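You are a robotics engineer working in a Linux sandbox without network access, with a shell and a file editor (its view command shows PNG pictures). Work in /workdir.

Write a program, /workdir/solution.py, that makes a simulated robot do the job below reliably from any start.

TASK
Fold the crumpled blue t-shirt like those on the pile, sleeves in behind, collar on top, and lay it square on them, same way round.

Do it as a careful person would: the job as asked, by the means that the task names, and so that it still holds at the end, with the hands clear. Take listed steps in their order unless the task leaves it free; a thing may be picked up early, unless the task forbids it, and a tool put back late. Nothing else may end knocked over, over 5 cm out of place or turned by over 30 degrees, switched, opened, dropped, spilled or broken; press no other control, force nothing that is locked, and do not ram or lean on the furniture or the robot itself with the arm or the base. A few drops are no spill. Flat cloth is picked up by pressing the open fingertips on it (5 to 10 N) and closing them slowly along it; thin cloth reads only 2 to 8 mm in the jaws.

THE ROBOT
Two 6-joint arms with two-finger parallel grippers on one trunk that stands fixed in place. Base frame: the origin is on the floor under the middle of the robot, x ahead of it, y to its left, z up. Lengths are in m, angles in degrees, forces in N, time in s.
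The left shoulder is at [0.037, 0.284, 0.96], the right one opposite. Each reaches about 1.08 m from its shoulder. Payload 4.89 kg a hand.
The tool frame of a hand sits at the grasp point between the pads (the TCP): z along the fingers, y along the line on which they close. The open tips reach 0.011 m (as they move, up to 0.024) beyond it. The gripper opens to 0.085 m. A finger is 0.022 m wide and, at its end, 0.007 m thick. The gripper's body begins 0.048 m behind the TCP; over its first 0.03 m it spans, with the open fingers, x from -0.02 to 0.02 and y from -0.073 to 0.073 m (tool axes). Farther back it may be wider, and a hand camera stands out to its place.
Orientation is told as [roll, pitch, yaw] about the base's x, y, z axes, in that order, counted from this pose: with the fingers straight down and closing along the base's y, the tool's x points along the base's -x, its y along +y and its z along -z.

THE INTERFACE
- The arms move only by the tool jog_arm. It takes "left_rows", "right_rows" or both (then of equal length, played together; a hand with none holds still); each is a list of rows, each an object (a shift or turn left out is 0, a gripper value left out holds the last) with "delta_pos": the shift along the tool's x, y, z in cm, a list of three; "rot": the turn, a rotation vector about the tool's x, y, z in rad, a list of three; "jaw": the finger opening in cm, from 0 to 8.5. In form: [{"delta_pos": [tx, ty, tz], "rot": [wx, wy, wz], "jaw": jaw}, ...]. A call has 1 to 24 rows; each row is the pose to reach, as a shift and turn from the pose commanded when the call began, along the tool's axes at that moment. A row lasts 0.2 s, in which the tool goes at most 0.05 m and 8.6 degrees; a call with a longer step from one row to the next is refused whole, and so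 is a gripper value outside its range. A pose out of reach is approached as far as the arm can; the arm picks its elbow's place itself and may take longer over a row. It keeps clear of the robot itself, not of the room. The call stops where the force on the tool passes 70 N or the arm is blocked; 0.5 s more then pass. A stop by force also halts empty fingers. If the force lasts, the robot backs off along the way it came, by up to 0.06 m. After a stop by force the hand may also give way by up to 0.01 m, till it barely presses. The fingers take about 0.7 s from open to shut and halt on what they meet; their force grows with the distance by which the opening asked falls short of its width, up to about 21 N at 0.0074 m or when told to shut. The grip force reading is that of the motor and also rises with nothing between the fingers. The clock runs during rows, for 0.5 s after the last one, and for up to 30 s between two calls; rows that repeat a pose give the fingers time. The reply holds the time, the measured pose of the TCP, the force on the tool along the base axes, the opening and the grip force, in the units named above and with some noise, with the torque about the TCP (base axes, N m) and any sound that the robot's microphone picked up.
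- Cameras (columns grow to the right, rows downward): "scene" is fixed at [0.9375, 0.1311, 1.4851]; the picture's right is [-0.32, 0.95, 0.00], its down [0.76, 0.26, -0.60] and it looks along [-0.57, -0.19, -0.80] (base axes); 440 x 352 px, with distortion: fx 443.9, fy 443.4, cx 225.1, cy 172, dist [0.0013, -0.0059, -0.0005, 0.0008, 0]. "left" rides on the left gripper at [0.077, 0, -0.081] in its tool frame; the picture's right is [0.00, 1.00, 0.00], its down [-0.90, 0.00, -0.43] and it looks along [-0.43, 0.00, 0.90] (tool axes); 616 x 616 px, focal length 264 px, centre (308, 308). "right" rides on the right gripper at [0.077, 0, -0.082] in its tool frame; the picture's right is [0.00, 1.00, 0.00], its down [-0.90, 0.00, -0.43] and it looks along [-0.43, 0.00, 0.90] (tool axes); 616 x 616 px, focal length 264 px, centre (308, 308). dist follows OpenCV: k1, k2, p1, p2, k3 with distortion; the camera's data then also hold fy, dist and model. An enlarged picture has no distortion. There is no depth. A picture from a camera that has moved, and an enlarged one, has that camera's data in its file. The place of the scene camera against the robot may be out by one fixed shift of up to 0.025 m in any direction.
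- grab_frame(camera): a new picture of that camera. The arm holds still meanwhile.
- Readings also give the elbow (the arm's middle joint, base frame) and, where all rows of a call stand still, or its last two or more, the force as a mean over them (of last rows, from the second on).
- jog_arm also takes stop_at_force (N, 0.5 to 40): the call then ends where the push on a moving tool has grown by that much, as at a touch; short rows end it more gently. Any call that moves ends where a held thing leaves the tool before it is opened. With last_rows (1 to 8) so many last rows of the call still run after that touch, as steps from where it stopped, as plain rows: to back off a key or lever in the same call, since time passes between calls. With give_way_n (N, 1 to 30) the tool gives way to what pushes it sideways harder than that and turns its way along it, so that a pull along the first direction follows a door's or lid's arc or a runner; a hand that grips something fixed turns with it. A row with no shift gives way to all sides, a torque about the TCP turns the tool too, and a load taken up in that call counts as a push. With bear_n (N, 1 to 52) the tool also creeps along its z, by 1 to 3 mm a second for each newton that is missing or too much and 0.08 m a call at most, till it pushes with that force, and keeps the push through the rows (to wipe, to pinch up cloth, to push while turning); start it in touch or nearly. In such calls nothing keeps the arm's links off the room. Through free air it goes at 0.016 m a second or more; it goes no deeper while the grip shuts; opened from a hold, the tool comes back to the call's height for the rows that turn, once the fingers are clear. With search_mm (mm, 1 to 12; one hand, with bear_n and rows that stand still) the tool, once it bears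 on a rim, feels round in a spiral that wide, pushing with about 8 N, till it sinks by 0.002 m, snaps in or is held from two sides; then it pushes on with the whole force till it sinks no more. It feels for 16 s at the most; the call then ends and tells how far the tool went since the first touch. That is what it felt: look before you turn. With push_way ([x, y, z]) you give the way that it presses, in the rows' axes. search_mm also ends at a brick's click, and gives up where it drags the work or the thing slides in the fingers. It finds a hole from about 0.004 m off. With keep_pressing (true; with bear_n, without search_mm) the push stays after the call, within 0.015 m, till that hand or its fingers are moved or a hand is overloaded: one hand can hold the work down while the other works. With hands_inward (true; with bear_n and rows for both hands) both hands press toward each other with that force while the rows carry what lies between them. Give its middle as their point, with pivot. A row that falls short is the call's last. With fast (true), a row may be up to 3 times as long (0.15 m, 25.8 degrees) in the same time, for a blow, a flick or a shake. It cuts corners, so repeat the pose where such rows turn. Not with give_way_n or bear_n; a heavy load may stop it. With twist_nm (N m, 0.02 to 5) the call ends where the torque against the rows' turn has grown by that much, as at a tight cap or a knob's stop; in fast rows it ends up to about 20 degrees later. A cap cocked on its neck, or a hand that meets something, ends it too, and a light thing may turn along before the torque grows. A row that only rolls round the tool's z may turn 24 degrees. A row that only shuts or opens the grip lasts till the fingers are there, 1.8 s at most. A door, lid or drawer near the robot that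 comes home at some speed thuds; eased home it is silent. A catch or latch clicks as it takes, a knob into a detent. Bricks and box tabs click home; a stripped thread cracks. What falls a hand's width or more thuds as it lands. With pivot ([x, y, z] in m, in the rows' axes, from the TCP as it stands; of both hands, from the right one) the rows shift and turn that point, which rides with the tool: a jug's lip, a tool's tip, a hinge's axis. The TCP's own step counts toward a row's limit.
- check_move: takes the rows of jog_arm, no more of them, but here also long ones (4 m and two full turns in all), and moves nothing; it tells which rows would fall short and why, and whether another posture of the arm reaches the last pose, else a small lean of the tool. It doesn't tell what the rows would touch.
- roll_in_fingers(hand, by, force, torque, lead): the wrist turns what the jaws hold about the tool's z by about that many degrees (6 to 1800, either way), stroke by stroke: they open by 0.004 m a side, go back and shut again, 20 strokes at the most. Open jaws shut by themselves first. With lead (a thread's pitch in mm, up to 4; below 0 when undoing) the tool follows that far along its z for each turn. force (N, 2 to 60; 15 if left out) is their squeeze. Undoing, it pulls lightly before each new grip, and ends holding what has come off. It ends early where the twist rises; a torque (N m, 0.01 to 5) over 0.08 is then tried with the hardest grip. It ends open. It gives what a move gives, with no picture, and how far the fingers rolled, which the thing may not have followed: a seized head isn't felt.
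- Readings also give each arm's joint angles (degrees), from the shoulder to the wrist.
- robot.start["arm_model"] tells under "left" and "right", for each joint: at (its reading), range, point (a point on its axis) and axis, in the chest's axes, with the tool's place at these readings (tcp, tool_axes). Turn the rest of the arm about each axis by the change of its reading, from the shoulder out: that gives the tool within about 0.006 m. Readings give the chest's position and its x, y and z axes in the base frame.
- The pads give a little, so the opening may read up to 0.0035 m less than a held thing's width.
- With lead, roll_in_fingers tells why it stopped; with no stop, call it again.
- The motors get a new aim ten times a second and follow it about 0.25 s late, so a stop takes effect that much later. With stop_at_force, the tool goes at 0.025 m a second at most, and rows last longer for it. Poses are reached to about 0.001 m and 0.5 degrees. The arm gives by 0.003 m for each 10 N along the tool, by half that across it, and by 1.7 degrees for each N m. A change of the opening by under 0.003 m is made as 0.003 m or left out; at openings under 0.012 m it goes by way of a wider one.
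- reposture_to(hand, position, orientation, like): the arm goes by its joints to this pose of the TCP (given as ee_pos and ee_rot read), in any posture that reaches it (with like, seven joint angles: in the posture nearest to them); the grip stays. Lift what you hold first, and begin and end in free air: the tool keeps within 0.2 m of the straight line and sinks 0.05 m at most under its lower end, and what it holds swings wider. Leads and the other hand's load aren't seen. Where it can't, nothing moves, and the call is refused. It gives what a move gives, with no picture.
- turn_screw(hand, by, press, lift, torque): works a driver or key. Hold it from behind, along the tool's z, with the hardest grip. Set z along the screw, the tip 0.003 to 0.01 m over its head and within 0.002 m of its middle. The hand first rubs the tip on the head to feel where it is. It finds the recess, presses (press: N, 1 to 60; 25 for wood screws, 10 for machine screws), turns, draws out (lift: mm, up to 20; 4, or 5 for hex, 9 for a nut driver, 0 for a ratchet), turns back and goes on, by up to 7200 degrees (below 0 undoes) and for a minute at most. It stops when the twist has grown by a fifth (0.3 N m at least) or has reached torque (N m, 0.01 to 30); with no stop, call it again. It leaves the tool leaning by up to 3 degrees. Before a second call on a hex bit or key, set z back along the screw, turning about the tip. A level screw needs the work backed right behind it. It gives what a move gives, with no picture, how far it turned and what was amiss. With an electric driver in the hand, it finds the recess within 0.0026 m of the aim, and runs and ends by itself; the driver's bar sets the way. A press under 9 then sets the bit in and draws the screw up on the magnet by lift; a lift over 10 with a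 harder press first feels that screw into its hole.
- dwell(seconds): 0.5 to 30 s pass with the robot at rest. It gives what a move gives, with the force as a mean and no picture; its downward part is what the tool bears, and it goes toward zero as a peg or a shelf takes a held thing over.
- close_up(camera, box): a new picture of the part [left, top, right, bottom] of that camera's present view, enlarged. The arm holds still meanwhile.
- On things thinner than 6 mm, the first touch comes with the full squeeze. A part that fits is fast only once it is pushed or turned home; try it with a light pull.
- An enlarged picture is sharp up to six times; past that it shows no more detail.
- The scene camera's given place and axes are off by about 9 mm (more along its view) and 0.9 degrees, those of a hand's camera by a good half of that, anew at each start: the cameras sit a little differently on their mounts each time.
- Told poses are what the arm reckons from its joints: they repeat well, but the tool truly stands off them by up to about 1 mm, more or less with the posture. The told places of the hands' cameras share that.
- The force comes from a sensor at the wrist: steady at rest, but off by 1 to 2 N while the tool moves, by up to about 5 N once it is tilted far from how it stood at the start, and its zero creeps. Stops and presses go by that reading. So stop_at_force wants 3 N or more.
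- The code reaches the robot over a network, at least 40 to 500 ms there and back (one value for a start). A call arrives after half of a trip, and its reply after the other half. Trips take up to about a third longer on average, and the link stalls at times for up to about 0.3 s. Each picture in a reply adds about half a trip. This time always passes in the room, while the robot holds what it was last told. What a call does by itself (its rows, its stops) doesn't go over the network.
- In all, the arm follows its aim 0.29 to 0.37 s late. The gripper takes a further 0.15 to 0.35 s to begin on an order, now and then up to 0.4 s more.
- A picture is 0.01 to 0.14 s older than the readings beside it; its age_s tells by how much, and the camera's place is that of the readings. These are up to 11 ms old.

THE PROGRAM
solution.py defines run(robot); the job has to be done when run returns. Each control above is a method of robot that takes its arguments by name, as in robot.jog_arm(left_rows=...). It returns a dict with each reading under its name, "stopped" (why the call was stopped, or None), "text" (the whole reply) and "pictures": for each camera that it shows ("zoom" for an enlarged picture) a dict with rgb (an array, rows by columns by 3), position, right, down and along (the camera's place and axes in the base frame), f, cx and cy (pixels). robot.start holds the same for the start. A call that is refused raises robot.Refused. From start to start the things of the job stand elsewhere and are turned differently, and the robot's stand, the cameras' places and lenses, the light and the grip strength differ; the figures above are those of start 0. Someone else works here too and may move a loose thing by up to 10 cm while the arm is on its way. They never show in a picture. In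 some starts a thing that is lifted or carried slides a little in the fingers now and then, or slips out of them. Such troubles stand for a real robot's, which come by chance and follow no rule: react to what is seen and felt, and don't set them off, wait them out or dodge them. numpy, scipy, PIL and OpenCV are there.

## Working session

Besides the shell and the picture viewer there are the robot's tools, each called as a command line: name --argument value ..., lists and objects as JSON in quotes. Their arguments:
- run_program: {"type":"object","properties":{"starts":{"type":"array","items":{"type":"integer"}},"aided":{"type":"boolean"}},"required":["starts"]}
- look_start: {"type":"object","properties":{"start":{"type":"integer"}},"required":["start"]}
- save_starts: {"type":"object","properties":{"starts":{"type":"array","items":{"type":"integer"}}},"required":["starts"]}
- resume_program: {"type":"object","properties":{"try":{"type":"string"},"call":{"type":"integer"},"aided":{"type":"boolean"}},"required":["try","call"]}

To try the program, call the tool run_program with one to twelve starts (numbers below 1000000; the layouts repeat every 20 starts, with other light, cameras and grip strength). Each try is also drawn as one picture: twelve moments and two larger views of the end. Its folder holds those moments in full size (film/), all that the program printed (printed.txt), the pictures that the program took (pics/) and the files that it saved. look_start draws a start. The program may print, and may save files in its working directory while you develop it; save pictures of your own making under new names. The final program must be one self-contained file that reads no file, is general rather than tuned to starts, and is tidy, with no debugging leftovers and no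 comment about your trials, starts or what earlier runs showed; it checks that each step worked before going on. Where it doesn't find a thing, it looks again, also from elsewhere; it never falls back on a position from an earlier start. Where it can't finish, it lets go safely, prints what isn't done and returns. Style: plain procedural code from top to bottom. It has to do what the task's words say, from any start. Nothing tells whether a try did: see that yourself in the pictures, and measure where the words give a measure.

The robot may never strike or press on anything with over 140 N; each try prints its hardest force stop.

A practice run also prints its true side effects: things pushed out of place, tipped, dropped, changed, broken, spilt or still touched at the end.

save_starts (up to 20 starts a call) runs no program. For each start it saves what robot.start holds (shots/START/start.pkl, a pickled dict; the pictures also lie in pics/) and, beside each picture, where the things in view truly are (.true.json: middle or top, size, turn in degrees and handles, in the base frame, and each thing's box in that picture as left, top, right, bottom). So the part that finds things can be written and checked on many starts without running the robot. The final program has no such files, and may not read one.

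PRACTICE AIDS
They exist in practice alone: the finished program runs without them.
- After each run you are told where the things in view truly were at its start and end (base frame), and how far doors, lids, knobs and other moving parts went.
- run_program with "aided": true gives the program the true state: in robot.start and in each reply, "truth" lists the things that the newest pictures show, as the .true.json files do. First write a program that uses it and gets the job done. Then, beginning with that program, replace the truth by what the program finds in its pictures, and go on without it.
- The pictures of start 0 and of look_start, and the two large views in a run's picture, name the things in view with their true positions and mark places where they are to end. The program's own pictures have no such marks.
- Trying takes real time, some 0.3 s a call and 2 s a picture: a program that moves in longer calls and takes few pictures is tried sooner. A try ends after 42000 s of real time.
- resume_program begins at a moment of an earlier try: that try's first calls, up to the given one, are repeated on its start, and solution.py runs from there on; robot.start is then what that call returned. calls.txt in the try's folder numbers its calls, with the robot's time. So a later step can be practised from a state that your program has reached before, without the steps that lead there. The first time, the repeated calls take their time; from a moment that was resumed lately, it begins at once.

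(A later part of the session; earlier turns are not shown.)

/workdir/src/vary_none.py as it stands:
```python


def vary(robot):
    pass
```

View /workdir/v/a.jpg

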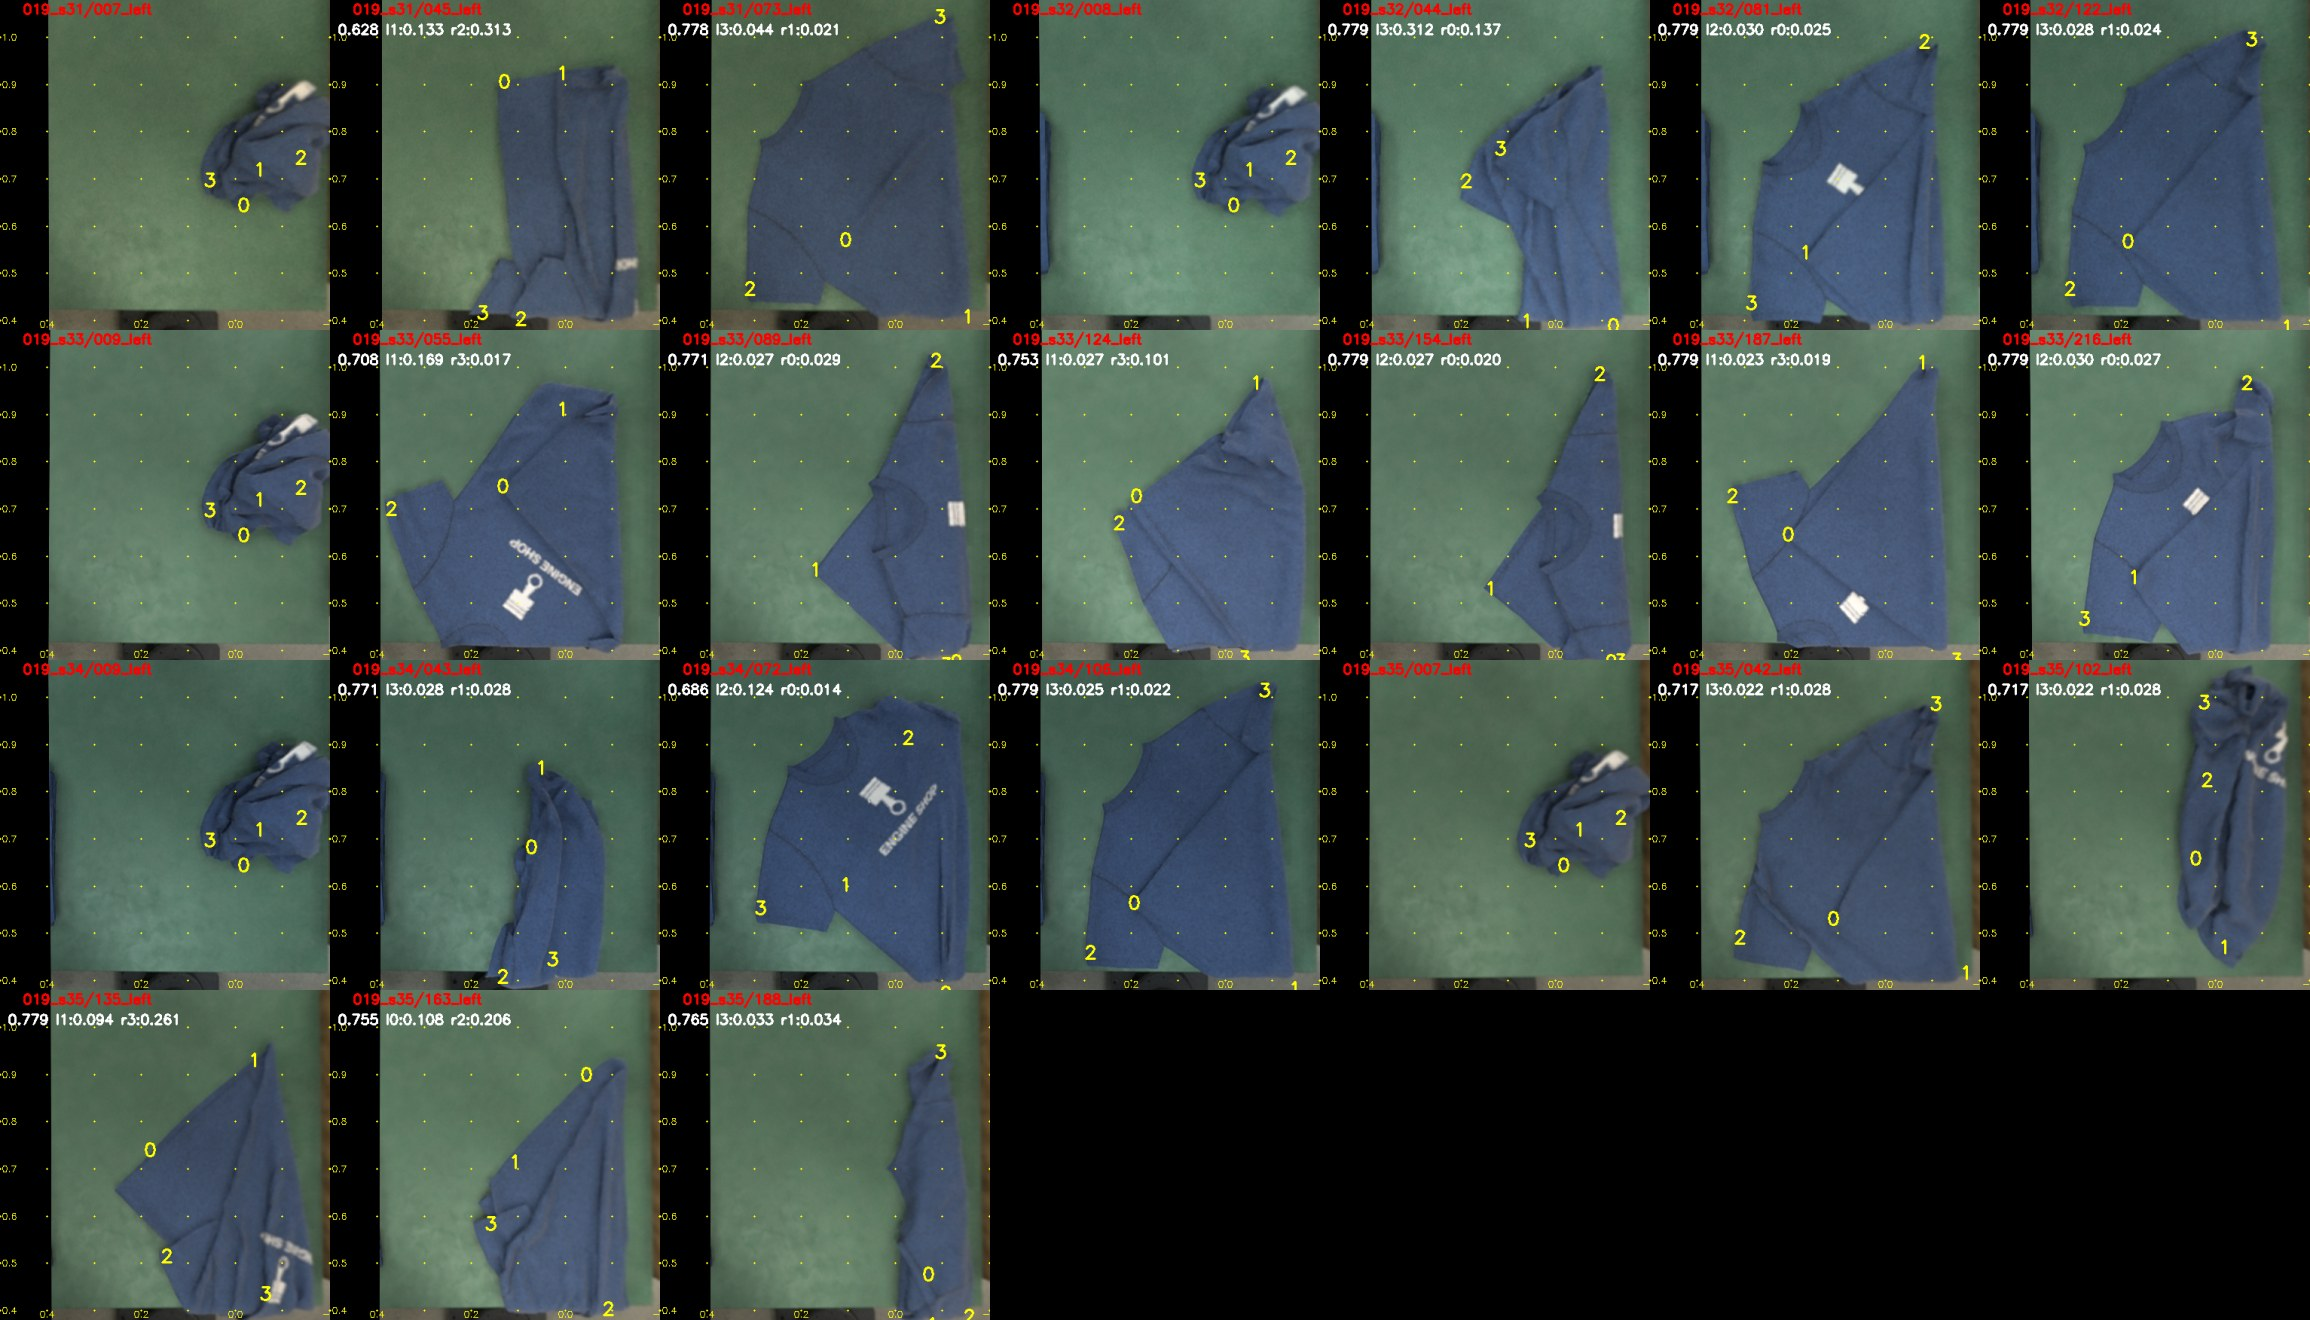

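```bash
cd /workdir && wc -l src/*.py && cat build.sh && cat src/main.py
```

```text
   249 src/a_motion.py
   140 src/b_vision.py
   110 src/c_exp.py
   353 src/c_steps.py
   298 src/c_steps_008.py
   296 src/c_steps_010.py
   320 src/c_steps_011.py
   334 src/c_steps_012.py
   352 src/c_steps_013.py
   362 src/c_steps_014.py
   353 src/c_steps_015.py
    18 src/d_exp.py
    71 src/debug.py
    47 src/e_push.py
   906 src/main.py
   899 src/main_017.py
   811 src/solution_015.py
    37 src/vary016.py
    14 src/vary017.py
    31 src/vary018.py
     4 src/vary_none.py
    51 src/z_debug.py
  6056 total
# sh build.sh vary_file : development build;  sh build.sh final : the tidy file
cd /workdir
if [ "$1" = final ]; then grep -vE '^\s*(mark|trace)\(' src/main.py > solution.py; else cat src/main.py src/debug.py ${1:-src/vary_none.py} > solution.py; fi
python3 -m pyflakes solution.py 2>/dev/null
"""Fold a crumpled t-shirt onto the pile of folded ones.

The shirt is shaken out by a diagonal until its shoulders lie free. The pile, which stands out of the right
hand's reach, is slid in front of the robot, and the shirt is drawn over it face up. Its lower part and then
its two sides are folded behind, so that it ends on the pile, and the pile is slid back to where it stood.
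"""
import cv2
import numpy as np
from scipy import ndimage
from scipy.spatial.transform import Rotation

UP = np.array([0.0, 0.0, 1.0])
HANDS = ('left', 'right')
OTHER = {'left': 'right', 'right': 'left'}
SIDE = {'left': 1, 'right': -1}
TOP, PILE_TOP = 0.74, 0.779                                     # heights of the table and of the pile
state = {}                                                      # the robot, its last reading, and what is known


class Failed(Exception):
    """A step could not be done."""


# ---------------------------------------------------------------- geometry

def at(xy, z):
    return np.append(xy, z)


def way(degrees):
    return np.array([np.cos(np.radians(degrees)), np.sin(np.radians(degrees))])


def heading(v):
    return float(np.degrees(np.arctan2(v[1], v[0])))


def wrap(degrees, period=360):
    return (degrees + period / 2) % period - period / 2


def spot(frame, u, v):
    """The place u ahead (toward the collar) and v to the left in a frame (origin, heading)."""
    origin, angle = frame
    return origin + np.multiply.outer(u, way(angle)) + np.multiply.outer(v, way(angle + 90))


def local(frame, points):
    return (points - frame[0]) @ np.stack([way(frame[1]), way(frame[1] + 90)], 1)


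def box_gap(points, low, high):
    return np.linalg.norm(np.maximum(np.maximum(low - points, points - high), 0), axis=-1)


def aimed(yaw, lean):
    """Tool axes with level jaws, the fingers leaning from straight down toward the heading yaw."""
    angles = np.stack(np.broadcast_arrays(0.0, -np.asarray(lean, float), yaw), -1)
    return Rotation.from_euler('xyz', angles, degrees=True).as_matrix() * [-1, 1, -1]


# ---------------------------------------------------------------- room for the arms

TABLE = np.array([0.41, -0.2, 0.70]), np.array([1.21, 1.0, TOP])
PANEL = np.array([0.455, -0.25, 0]), np.array([1.23, -0.2, 1.30])
STAND = np.array([-0.2, -0.6, 0.0]), np.array([0.17, 0.6, 0.8])
BASES = {'left': np.array([0.06, 0.42, 0.96]), 'right': np.array([0.06, -0.42, 0.96])}

# An arm is covered by balls from the shoulder to the fingertips: their radii, and the
# extra room that each keeps from the other arm and from the table.
RADII = np.array([0.085] + [0.06] * 5 + [0.045] * 7 + [0.058] * 3 + [0.05, 0.055, 0.045, 0.045] + [0.022] * 4)
BERTH = np.array([0.01] * 3 + [0.022] + [0.01] * 9 + [0.0] * 3 + [0.01] * 6 + [0.024, 0.01])
HEADROOM = np.array([0.012] * 18 + [-0.01] * 5)

# The aims (yaw, lean) that a hand may take.
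YAWS, LEANS = (g.ravel() for g in np.meshgrid(np.arange(-180, 180, 10.0), np.arange(-100, 101, 10.0)))
FRAMES = aimed(YAWS, LEANS)


def place(hand):
    return np.array(state['reading'][hand + '_ee_pos'], float)


def axes(hand):
    return Rotation.from_euler('xyz', state['reading'][hand + '_ee_rot'], degrees=True).as_matrix() * [-1, 1, -1]


def aim_of(hand):
    frame = axes(hand)
    yaw = heading(frame[:2, 1]) - 90
    return wrap(yaw), float(np.degrees(np.arctan2(frame[:2, 2] @ way(yaw), -frame[2, 2])))


def posture(hand, tcp, frames):
    """For each tool frame: the balls that cover the arm, its room to its own limits, and the roll of its wrist."""
    side, base = -SIDE[hand], BASES[hand]
    across, closing, fingers = frames[..., 0], frames[..., 1], frames[..., 2]
    wrist = tcp - 0.242 * fingers
    radius = np.linalg.norm((wrist - base)[:, :2], axis=1)
    swing = np.arctan2(wrist[:, 1] - base[1], wrist[:, 0] - base[0]) - side * np.arcsin(np.minimum(0.134 / radius, 1))
    ahead = np.stack([np.cos(swing), np.sin(swing), 0 * swing], 1)
    inward = side * np.cross(UP, ahead)
    link = np.cross(fingers, side * inward)
    bend = np.linalg.norm(link, axis=1)
    link /= bend[:, None] + 1e-9
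    forearm = wrist - 0.1 * link - 0.127 * inward
    out, high = ((forearm - base) * ahead).sum(1), forearm[:, 2] - base[2]
    reach = np.hypot(out, high)
    fold = np.arccos(np.clip((reach ** 2 - 0.425 ** 2 - 0.392 ** 2) / (2 * 0.425 * 0.392), -1, 1))
    rise = np.arctan2(out, high) - np.arctan2(0.392 * np.sin(fold), 0.425 + 0.392 * np.cos(fold))
    elbow = base + 0.425 * (np.sin(rise)[:, None] * ahead + np.cos(rise)[:, None] * UP)
    roll = np.arctan2((link * closing).sum(1), -(link * across).sum(1))
    balls = [base + (elbow - base) * t + 0.138 * inward for t in (0, 0.55, 0.78)]
    balls += [elbow + t * inward for t in (0.165, 0.07, -0.03)]
    balls += [elbow + (forearm - elbow) * t for t in np.linspace(0.125, 1, 8)]
    balls += [forearm - 0.015 * inward, forearm + 0.06 * inward, wrist - 0.1 * link, wrist]
    balls += [tcp - 0.17 * fingers, tcp - 0.11 * fingers] + [tcp - 0.06 * fingers + s * closing for s in (-0.04, 0.04)]
    balls += [tcp - 0.09 * fingers + 0.075 * across, tcp + 0 * fingers]
    limits = [(0.816 - reach) * 2, (reach - 0.15) / 2, (radius - 0.17) / 2, (bend - 0.3) / 4, (np.radians(168) - abs(roll)) / 4]
    return np.stack(balls), np.min(limits, 0), roll


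def body(hand, tcp=None, frame=None):
    """The balls of an arm, as it stands or with the tool at tcp and in that frame."""
    if tcp is None:
        tcp, frame = place(hand), axes(hand)
    return posture(hand, tcp, frame[None])[0][:, 0]


def room(hand, tcp, frames, other):
    """How much room (m) the arm has with the tool at tcp, for each tool frame; other is the other arm's body."""
    balls, limits, _ = posture(hand, np.asarray(tcp, float), frames)
    radii = RADII[:, None]
    apart = np.sqrt(np.abs((balls ** 2).sum(-1)[..., None] + (other ** 2).sum(-1) - 2 * balls @ other.T))
    gaps = [limits, ((apart - RADII - BERTH).min(-1) - radii - BERTH[:, None]).min(0),
            (box_gap(balls, *PANEL) - radii).min(0), (box_gap(balls, *STAND) - radii)[6:-4].min(0) - 0.03]
    for box in (TABLE, state.get('pile_box', TABLE)):
        gaps.append(((box_gap(balls, *box) - radii)[:-1] - HEADROOM[:, None]).min(0))
    return np.min(gaps, 0)


def crowding(hand, tcp, other):
    return 40 * np.maximum(1 - room(hand, tcp, FRAMES, other) / 0.035, 0) ** 2


def turning(yaw, lean):
    return (wrap(YAWS[:, None] - yaw) ** 2 + (LEANS[:, None] - lean) ** 2) / 900


def stepping(yaw, lean):
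    cost = turning(yaw, lean)
    return (cost + 30 * np.maximum(cost - 1.2, 0)).astype('f4')


STEPPING = stepping(YAWS, LEANS)


def plan(hand, points, others, last, like):
    """The hand's aim at each point: turning little, with room, near like and ending at last where these are given."""
    cost, trail, rolled = np.zeros(1), [], posture(hand, place(hand), axes(hand)[None])[2]
    for point, other in zip(points, others):
        roll = posture(hand, point, FRAMES)[2].astype('f4')
        total = (STEPPING if trail else stepping(*aim_of(hand))) + cost.astype('f4')
        total[np.abs(roll[:, None] - rolled) > 2] += 3000
        trail.append(total.argmin(1))
        cost, rolled = total.min(1) + crowding(hand, point, other) + 0.02 * (LEANS / 30) ** 2, roll
        if like is not None:
            cost = cost + 0.3 * turning(*like)[:, 0]
    if last is not None:
        cost = cost + 5000 * turning(*last)[:, 0]
    chosen = [cost.argmin()]
    for back in reversed(trail[1:]):
        chosen.insert(0, back[chosen[0]])
    aims = [(YAWS[k], LEANS[k]) for k in chosen]
    return aims if last is None else aims[:-1] + [last]


def choose_aims(points, ends, like):
    """Plan the aims of one hand, or of both in turn from several first guesses until the arms have room."""
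    count, plans = len(next(iter(points.values()))), []
    for first, lean in (('left', 45), ('right', 80), ('left', 10), ('right', 45)) if len(points) == 2 else ((*points, 0),):
        second, aims = OTHER[first], {}
        bodies = {second: [body(second, p, aimed(heading(p - BASES[second]), lean)) for p in points[second]]
                  if second in points else [body(second)] * count}
        for hand in (first, second, first) if second in points else (first,):
            aims[hand] = plan(hand, points[hand], bodies[OTHER[hand]], ends.get(hand), like.get(hand))
            bodies[hand] = [body(hand, p, aimed(*aim)) for p, aim in zip(points[hand], aims[hand])]
        least = min(room(hand, p, aimed(*aim)[None], other)[0] for hand in aims
                    for p, aim, other in zip(points[hand], aims[hand], bodies[OTHER[hand]]))
        plans.append((least, aims))
        if least > 0.015:
            break
    least, aims = max(plans, key=lambda p: p[0])
    mark('tight', round(least, 3), len(plans)) if least < 0.01 else None
    if least < -0.003:
        raise Failed('the arms find no way with room')
    return aims


def working_aims(spots):
    """Aims with room for the hands at their spots (hand -> point, heading to close across or None, yaw wished)."""
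    costs = {}
    for hand, (point, along, yaw) in spots.items():
        other = body(OTHER[hand]) + (9 if OTHER[hand] in spots else 0)
        costs[hand] = crowding(hand, point, other) + (wrap(YAWS - yaw) / 60) ** 2
        costs[hand] += (LEANS / 60) ** 2 if along is None else (LEANS / 15) ** 2 + (wrap(YAWS - along, 180) / 15) ** 2
    chosen = {hand: cost.argmin() for hand, cost in costs.items()}
    if len(spots) == 2:
        lefts = np.argsort(costs['left'])[:24]
        pairs = np.array([costs['left'][k] + costs['right'] + sum(
            crowding('right', spots['right'][0] + lift * UP, body('left', spots['left'][0] + lift * UP, FRAMES[k]))
            for lift in (0, 0.06)) for k in lefts])
        chosen = {'left': lefts[pairs.min(1).argmin()], 'right': pairs.min(0).argmin()}
    bodies = {hand: body(hand, spots[hand][0], FRAMES[chosen[hand]]) if hand in spots else body(hand) for hand in HANDS}
    if any(room(hand, spots[hand][0], FRAMES[[k]], bodies[OTHER[hand]])[0] < 0.005 for hand, k in chosen.items()):
        raise Failed('the cloth lies out of reach')
    return {hand: (YAWS[k], LEANS[k]) for hand, k in chosen.items()}


# ---------------------------------------------------------------- moving

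def jog(rows, **options):
    """Run rows (hand -> list) and keep the reading; a hand that loses its cloth fails the step."""
    try:
        state['reading'] = state['robot'].jog_arm(**{hand + '_rows': r for hand, r in rows.items()}, **options)
    except state['robot'].Refused as refusal:
        raise Failed(f'a move was refused ({refusal})') from refusal
    trace('jog_arm', state['reading'])
    stopped = state['reading']['stopped'] or ''
    lost = {hand for hand in state['holding'] if width(hand) < 0.0004 or ('left the tool' in stopped and hand + ' hand' in stopped)}
    state['holding'] -= lost
    if lost:
        raise Failed('the cloth slipped out of the fingers')
    return stopped


def play(poses, jaw=None, **options):
    """Run the hands through poses (hand -> list of (position, axes)), one pose a row."""
    count = len(next(iter(poses.values())))
    for part in np.array_split(range(count), int(np.ceil(count / 24))):
        rows = {}
        for hand, track in poses.items():
            origin, frame = place(hand), axes(hand)
            rows[hand] = [{'delta_pos': (100 * frame.T @ (track[k][0] - origin)).tolist(),
                           'rot': Rotation.from_matrix(frame.T @ track[k][1]).as_rotvec().tolist()} for k in part]
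            if jaw is not None:
                rows[hand][0]['jaw'] = jaw
        if jog(rows, **options) and 'stop_at_force' in options:
            return
        if any(np.linalg.norm(place(hand) - track[part[-1]][0]) > 0.015 for hand, track in poses.items()):
            raise Failed('an arm could not follow its path')


def move(paths, speed=0.24, ends=None, like=None, jaw=None, **options):
    """Move the hands together through their points (hand -> list of positions, equally many), turning them for room."""
    corners = {hand: np.vstack([place(hand), np.array(path, float)]) for hand, path in paths.items()}
    legs = np.max([np.linalg.norm(np.diff(c, axis=0), axis=1) for c in corners.values()], 0)
    cuts = np.ceil(legs / min(0.08, legs.sum() / (9 if ends else 4) + 1e-4) + 1e-6)
    shares = np.concatenate([[0]] + [i + np.arange(1, n + 1) / n for i, n in enumerate(cuts)])
    points = {hand: resample(shares, np.arange(len(c)), c) for hand, c in corners.items()}
    tracks = {}
    for hand, aims in choose_aims({hand: p[1:] for hand, p in points.items()}, ends or {}, like or {}).items():
        aims = np.array([aim_of(hand)] + aims)
        aims[:, 0] = np.degrees(np.unwrap(np.radians(aims[:, 0])))
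        tracks[hand] = np.hstack([points[hand], aims])
    if speed > 0.25:
        options['fast'] = True
    steps = np.array([np.diff(track, axis=0) for track in tracks.values()])
    needs = np.maximum(np.linalg.norm(steps[..., :3], axis=-1) / (0.2 * speed),
                       np.linalg.norm(steps[..., 3:], axis=-1) / (14 if speed > 0.25 else 7.5))
    clock = np.concatenate([[0], np.cumsum(needs.max(0) + 1e-6)])
    ticks = np.linspace(0, clock[-1], int(np.ceil(clock[-1])) + 1)[1:]
    rows = {hand: resample(ticks, clock, track) for hand, track in tracks.items()}
    play({hand: list(zip(r[:, :3], aimed(r[:, 3], r[:, 4]))) for hand, r in rows.items()}, jaw, **options)


def resample(wanted, given, values):
    return np.stack([np.interp(wanted, given, column) for column in values.T], 1)


def follow(stations, **options):
    """Move both hands through stations (each hand -> position)."""
    move({hand: [station[hand] for station in stations] for hand in HANDS}, **options)


def shift(offsets, speed=0.2):
    """Move the hands straight by their offsets, without turning them."""
    count = max(1, int(np.ceil(max(np.linalg.norm(o) for o in offsets.values()) / (0.2 * speed))))
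    play({hand: [(place(hand) + np.array(offset) * (i + 1) / count, axes(hand)) for i in range(count)]
          for hand, offset in offsets.items()})
< truncated lines 319-633 >
...p.radians(turn) / abs(distance), -0.07, 0.07)
    shares = np.linspace(0, 1, 1 + int(np.ceil(max(abs(distance) / 0.015, abs(turn) / 3))))
    frames = [(origin + share * abs(distance) * way(course + turn / 2), course + share * turn) for share in shares]
    path = np.array([at(spot(frame, -PILE_HALF[axis] - 0.017, aside), TOP + 0.019) for frame in frames])
    back = at(-0.03 * way(course), 0)
    flips, stoops = (g.ravel() for g in np.meshgrid([0, 180], np.arange(-30, 31, 10)))
    leans = np.where(flips, -stoops, stoops)
    rooms = np.min([room('left', p, aimed(frame[1] + flips, leans), body('right')) for p, frame in
                    ((path[0] + back, frames[0]), (path[0] + 0.06 * UP, frames[0]), (path[-1], frames[-1]))], 0)
    best = np.argmax(1000 * np.minimum(rooms, 0.012) - (stoops - stoop) ** 2 / 400 - abs(wrap(course + flips + 60)) / 200)
    aim = course + flips[best], leans[best]
    mark('push', axis, round(distance, 3), round(turn, 1), np.round(aim), round(rooms[best], 3))
    if rooms[best] < 0:
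        raise Failed('the pile lies out of reach')
    move({'left': [path[0] + back + z * UP for z in (0.14, 0.07)]}, speed=0.45, ends={'left': aim}, like={'left': aim}, jaw=8.5)
    poses = [(path[0] + share * back + z * UP, aimed(*aim)) for share, z in ((1, 0.035), (1, 0.012), (1, 0), (0.5, 0))]
    poses += [(p, aimed(frame[1] + flips[best], leans[best])) for p, frame in zip(path, frames)]
    poses += [(path[-1] + share * back + z * UP, poses[-1][1]) for share, z in ((0, 0), (0.5, 0), (1, 0), (1, 0.03), (1, 0.07))]
    note_pile((frames[-1][0], angle + turn))
    play({'left': poses})


def slide_pile(goal, find, order, stoop, near_enough):
    """Push the pile to the goal frame, along its axes in that order, looking after each push."""
    for _ in range(7):
        error, turn = local(state['pile'], goal[0]), wrap(goal[1] - state['pile'][1])
        off = [axis for axis in order if abs(error[axis]) > near_enough]
        if not off:
            return
        distance = error[off[0]]
        turn = np.clip(turn * abs(distance) / np.abs(error).sum(), -120 * abs(distance), 120 * abs(distance))
        holding = set(state['holding'])
        try:
            push_pile(off[0], distance, turn, stoop)
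        except Failed:
            if state['holding'] != holding:
                raise
        find()
    raise Failed('the pile does not slide to its place')


def return_pile(find):
    """Slide the pile back to where it stood."""
    if 'home' in state:
        find()
        slide_pile(state['home'], find, (0, 1), 20, 0.022)
        del state['home']


# ---------------------------------------------------------------- shaking the shirt out

def carry(lefts, rights, span, **options):
    """Move the left hand through its points and the right through its (y, z), span away and nearer to the robot."""
    lefts, rights = np.array(lefts, float), np.array(rights, float)
    x = lefts[:, 0] - np.sqrt(np.maximum(span ** 2 - ((lefts[:, 1:] - rights) ** 2).sum(1), 0.01))
    move({'left': lefts, 'right': np.c_[x, rights]}, like={'left': (-25, 35), 'right': (55, 45)}, **options)


def take_diagonal(xy, along):
    """Hang the shirt from the left hand's pinch at xy, and take the point that hangs lowest with the right."""
    pinch({'left': (xy, along, -30)}, opening=3, press=0.0015)
    move({'left': [(0.6, 0.16, 1.2), (0.48, 0.18, 1.56)], 'right': [place('right'), (0.3, -0.22, 1.12)]}, speed=0.32)
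    # A shirt that was shaken before hangs at full length: drawn up over the table's edge, its lowest corner cannot fold under.
    drag = [(0.33, 0.2, 1.53), (0.33, 0.2, 1.32), (0.58, 0.22, 1.2)] if state['shaken'] else [(0.58, 0.2, 1.41)]
    drag += [(0.85, 0.25, 1.18), (1.1, 0.29, 1.1), (0.97, 0.27, 1.02)]
    move({'left': drag, 'right': [place('right')] * (len(drag) - 2) + [(0.42, 0.1, 1.1)] * 2}, ends={'right': (30, 15)})
    state['shaken'] = True
    tail = pieces(survey(look('right'), TOP + 0.006, without_pile=True)[0])
    if not tail:
        move({'right': [(0.5, 0.1, 1.12)]}, ends={'right': (30, 40)})
        tail = pieces(survey(look('right'), TOP + 0.006, without_pile=True)[0])
    if not tail:
        raise Failed('the end of the hanging shirt is not to be seen')
    pinch({'right': (*tip_toward(GRID[tail[0]], way(205)), 40)}, press=0.0015)


def lay_diagonal():
    """Stretch the shirt between the hands and draw it onto the table, so that its shoulders lie free."""
    carry([(0.96, 0.3, 1.08), (0.94, 0.38, 1.2)], [(0.13, 0.95), (0.14, 1.18)], min(0.6, span_now() + 0.04), speed=0.32)
    span = stretch(0.78) - 0.02
    far = 0.975 - 0.7 * max(0, 0.73 - span)
    carry([(0.92, 0.58, 1.3)], [(0.26, 1.28)], span)
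    carry([(far - 0.015, 0.29, 1.1), (far, -0.07, 0.795)], [(0.08, 1.08), (-0.11, 0.88)], span, speed=0.3)
    release(HANDS, 8.5)


def spread():
    """Shake the shirt out until it lies face down with its shoulders free: its heading, and the near and the far shoulder."""
    while True:
        cloth, white = find_cloth()
        frame = fit_outline(cloth, YOKE, (np.array([0.675, -0.02]), 48.0), 0.08, 10)[0]
        frame, miss = fit_outline(cloth, SHOULDER, frame, 0.01, 3)
        mark('shoulder', np.round(frame[0], 3), round(frame[1], 1), round(miss, 4), white.sum())
        ahead, inner = way(frame[1]), spot(frame, 0.14, np.array([0.19, -0.18]))
        if white.sum() < 100 and miss < 0.0065 and covered(cloth, inner).all() and inner[1][0] < 0.96:
            return frame[1], *[p + (edge_along(cloth, p, ahead, 0.095) - 0.018) * ahead for p in inner]
        points = GRID[cloth & (np.linalg.norm(GRID - BASES['left'][:2], axis=-1) < 1.04) & (GRID[..., 1] > -0.14)]
        if not len(points) or state['reading']['time_s'] > LAST_SHAKE:
            raise Failed('the shirt does not come to lie open')
        take_diagonal(*tip_toward(points, way(state.pop('tail', 100))))
        lay_diagonal()


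# ---------------------------------------------------------------- folding

CROSS = -0.085                                                  # the cross fold, in the frame of the print
NEAR = -0.171                                                   # where it is laid, in the frame of the pile

# For each side: how far its fold lies from the middle of the print, and in the frame of the
# pile, how far ahead the left and the right hand take it and how far out it is laid.
SIDE_FOLDS = {'left': (0.125, 0.097, -0.15, 0.133), 'right': (0.152, 0.087, -0.157, 0.128)}


def take_shoulders(angle, near, far):
    """Take the near shoulder aside with the right hand, bring the pile up, and take the far shoulder with the left."""
    aside = at(far + 0.335 * way(179), 0.895)
    aims = working_aims({'left': (at(far, TOP + 0.025), angle + 105, -40), 'right': (aside, None, 0)})
    pinch({'right': (near, angle + 75, -40)})
    move({'right': [place('right') + 0.05 * UP, aside]}, ends={'right': aims['right']})
    find_pile()
    state.setdefault('home', state['pile'])
    slide_pile(WORKPLACE, find_pile, (1, 0), 0, 0.022)
    rim = GRID[np.abs(CELL * ndimage.distance_transform_edt(find_cloth()[0]) - 0.017) < CELL]
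    gaps = np.linalg.norm(rim - far, axis=1)
    if gaps.min(initial=1) > 0.06:
        raise Failed('the far shoulder has slid away')
    mark('far', np.round(far, 3), np.round(rim[gaps.argmin()] - far, 3))
    pinch({'left': (rim[gaps.argmin()], angle + 105, -40)})


def abreast(x, z, span):
    """Places of the hands side by side, in line with the pile."""
    return {hand: np.array([x, state['pile'][0][1] + SIDE[hand] * span / 2, z]) for hand in HANDS}


def lay_front():
    """Hang the shirt by its shoulders before the table and draw it over the pile, face up."""
    like = {'left': (100, 0), 'right': (60, 30)}
    turn = [{'left': (0.88, 0.06, 1.12), 'right': (0.57, 0.08, 1.12)}, {'left': (0.79, 0.34, 1.42), 'right': (0.54, 0.14, 1.42)}]
    follow(turn + [abreast(0.48, 1.42, 0.33), abreast(0.34, 1.34, 0.33)], speed=0.3, like=like)
    span = stretch(0.45) - 0.01
    sweep = [abreast(x, z, span - 0.02) for x, z in ((0.345, 1.12), (0.55, 0.925), (0.72, 0.845))]
    follow(sweep + [abreast(0.762, 0.815, span)], like=like)
    release(HANDS, 5)
    rest_right()


def take_cross():
    """Take both ends of the cross fold, where they lie on the table beside the pile."""
    picture, frame = find_front(PILE_TOP + 0.004)
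    ahead, across = local(state['pile'], spot(frame, CROSS, 0))
    if not -0.16 < ahead < -0.04 or abs(across) > 0.06:
        raise Failed('the shirt does not lie over the middle of the pile')
    cloth, spots = survey(picture, TOP + 0.006)[0], {}
    for hand, side in SIDE.items():
        edge = 0.08 + edge_along(cloth, spot(frame, CROSS + 0.015, side * 0.08), way(frame[1] + 90 * side), 0.145)
        clear = PILE_HALF[1] + 0.032 - side * across
        mark('side', round(edge, 3), round(clear, 3))
        spots[hand] = spot(frame, CROSS, side * max(edge - 0.02, clear)), frame[1] + 90, -90 if hand == 'left' else 70
    pinch(spots, opening=4.5, press=0.003, enough=0.0025)


def lay_cross():
    """Hang the shirt by its cross fold and lay it on the pile, over its own lower part."""
    taken = {hand: aim_of(hand) for hand in HANDS}

    def places(u, z, span):
        return {hand: at(spot(state['pile'], NEAR + u, SIDE[hand] * span / 2 - 0.035), PILE_TOP + z) for hand in HANDS}

    lifts = [{hand: place(hand) + offset for hand in HANDS} for offset in ((0.01, 0, 0.06), (0.1, 0, 0.24))]
    follow(lifts + [places(0.2, 0.41, span_now())], like=taken)
    span = stretch(span_now() + 0.08) - 0.01
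    aims = working_aims({hand: (p, taken[hand][0], taken[hand][0]) for hand, p in places(0, 0.04, span).items()})
    sweep = [places(u, z, span) for u, z in ((0.365, 0.39), (0.365, 0.345), (0.06, 0.055))]
    follow(sweep + [set_down(places(0, 0.008, span), aims)], speed=0.18, ends=aims, like=taken)
    release(HANDS, 2.5)
    rest_right()


def tuck(name, frame):
    """Lift the shirt along the fold line of that side and lay it down again, so that the side comes to lie behind."""
    pile, side, (fold, far, near, edge) = state['pile'], SIDE[name], SIDE_FOLDS[name]
    stations = {'left': far, 'right': near}
    ahead = 0.006 - np.clip(0.6 * (local(pile, frame[0])[0] + MIDDLE), -0.012, 0.012)
    frame = frame[0], (frame[1] + pile[1]) / 2
    lines = np.clip(local(pile, spot(frame, np.array(list(stations.values())) + MIDDLE, side * fold))[:, 1], -0.122, 0.122)
    pinch({hand: (spot(pile, stations[hand], line), pile[1], 0) for hand, line in zip(HANDS, lines)},
          opening=6.5, press=0.004, depth=0.012, enough=0.0025)
    taken = {hand: aim_of(hand) for hand in HANDS}

    def tips(inward, z):
        return {hand: at(spot(pile, u + ahead, side * (edge - inward)), PILE_TOP + z) for hand, u in stations.items()}

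    def aims_at(points):
        return working_aims({hand: (p + TIP * UP, pile[1], taken[hand][0]) for hand, p in points.items()})

    lifted, laid = tips(0.22 + 0.02 * side, 0.18), tips(0, 0.011)
    high, low = aims_at(lifted), aims_at(laid)
    follow([set_down(lifted, high)], speed=0.2, ends=high, like=taken)
    follow([set_down(tips(0.03, 0.025), low), set_down(laid, low)], speed=0.14, ends=low, like=taken)
    release(HANDS, 2.5)
    rest_right()


def check_packet():
    """What is amiss with the folded shirt on the pile, or None."""
    picture, frame = find_front(PILE_TOP + 0.012)
    points = local(state['pile'], GRID[pieces(survey(picture, PILE_TOP + 0.005)[0])[0]])
    ahead, across = local(state['pile'], frame[0])
    if abs(ahead + MIDDLE) > 0.028 or abs(across) > 0.028:
        return 'the shirt is not folded about its middle'
    if (np.abs(points).max(0) > PILE_HALF + (0.039, 0.035)).any():
        return 'the shirt juts over the pile'
    for side in SIDE.values():
        edge = [(side * points[np.abs(points[:, 0] - u) < 0.003, 1]).max(initial=0) for u in np.arange(-0.13, 0.13, 0.004)]
        mark('edge', side, round(np.median(edge), 3), round(max(edge), 3))
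        if max(edge) - np.median(edge) > 0.012:
            return 'a corner sticks out of the folded shirt'
    return None


def fold_shirt():
    """Do the job up to the folded shirt on the pile; what is then amiss, or None."""
    take_shoulders(*spread())
    lay_front()
    take_cross()
    lay_cross()
    for name in HANDS:
        tuck(name, find_front(PILE_TOP + 0.008)[1])
    return check_packet()


# ---------------------------------------------------------------- starting over

LAST_START, LAST_SHAKE = 620, 880                               # times (s) after which no new attempt or shake begins


def clear_hands():
    """Lift the hands, and bring those that hold nothing out of the way."""
    free = [hand for hand in HANDS if hand != min(state['holding'], default=None)]
    state['holding'] -= set(free)
    grip(free, 4)
    move({hand: [place(hand) + np.clip(1.0 - place(hand)[2], 0.01, 0.1) * UP] for hand in HANDS})
    if 'right' in free:
        rest_right()
    if 'left' in free:
        move({'left': [(0.6, 0.5, 1.25)]}, speed=0.45)


def put_aside():
    """Lay the shirt on the free part of the table, tail toward the robot, from the hand that holds it or from the pile."""
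    clear_hands()
    if 'home' in state and not state['holding']:
        pinch({'left': (spot(state['pile'], 0.12, -0.05), state['pile'][1], 0)}, depth=0.03)
    paths = {'left': [(0.48, 0.12, 1.55), (0.56, 0.03, 1.4), (0.98, -0.02, 1.08), (0.96, -0.04, 0.84)],
             'right': [(0.44, 0.06, 1.48), (0.5, 0.04, 1.34), (0.78, 0.05, 1.05), (0.78, 0.05, 0.85)]}
    for hand in list(state['holding']):
        move({hand: paths[hand]})
        release([hand], 8.5)
        rest_right()
        state['tail'] = 175


def start_over():
    """Get the shirt off the pile and out of the hands, and the pile back to its place."""
    try:
        put_aside()
    except Failed:
        clear_hands()
        if state['holding']:
            raise
    return_pile(find_pile)


def run(robot):
    state.clear()
    state.update(robot=robot, reading=robot.start, holding=set(), shaken=False)
    for attempt in range(6):
        folded = False
        try:
            if 'pile' in state:
                start_over()
            else:
                park_right()
                find_pile()
            amiss = fold_shirt()
            folded = True
        except Failed as failure:
            amiss = str(failure)
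        if not amiss or state['reading']['time_s'] > LAST_START:
            break
        print(f'Attempt {attempt + 1} fell short: {amiss}.')
    try:
        if folded:
            return_pile(find_stack)
        elif 'pile' in state:
            start_over()
    except Failed as failure:
        print(f'The pile may not be back in its place: {failure}.')
        state['holding'].clear()
        grip(HANDS, 8.5)
    print(f'The shirt is not neatly folded: {amiss}.' if amiss else 'The shirt lies folded on the pile.')
```

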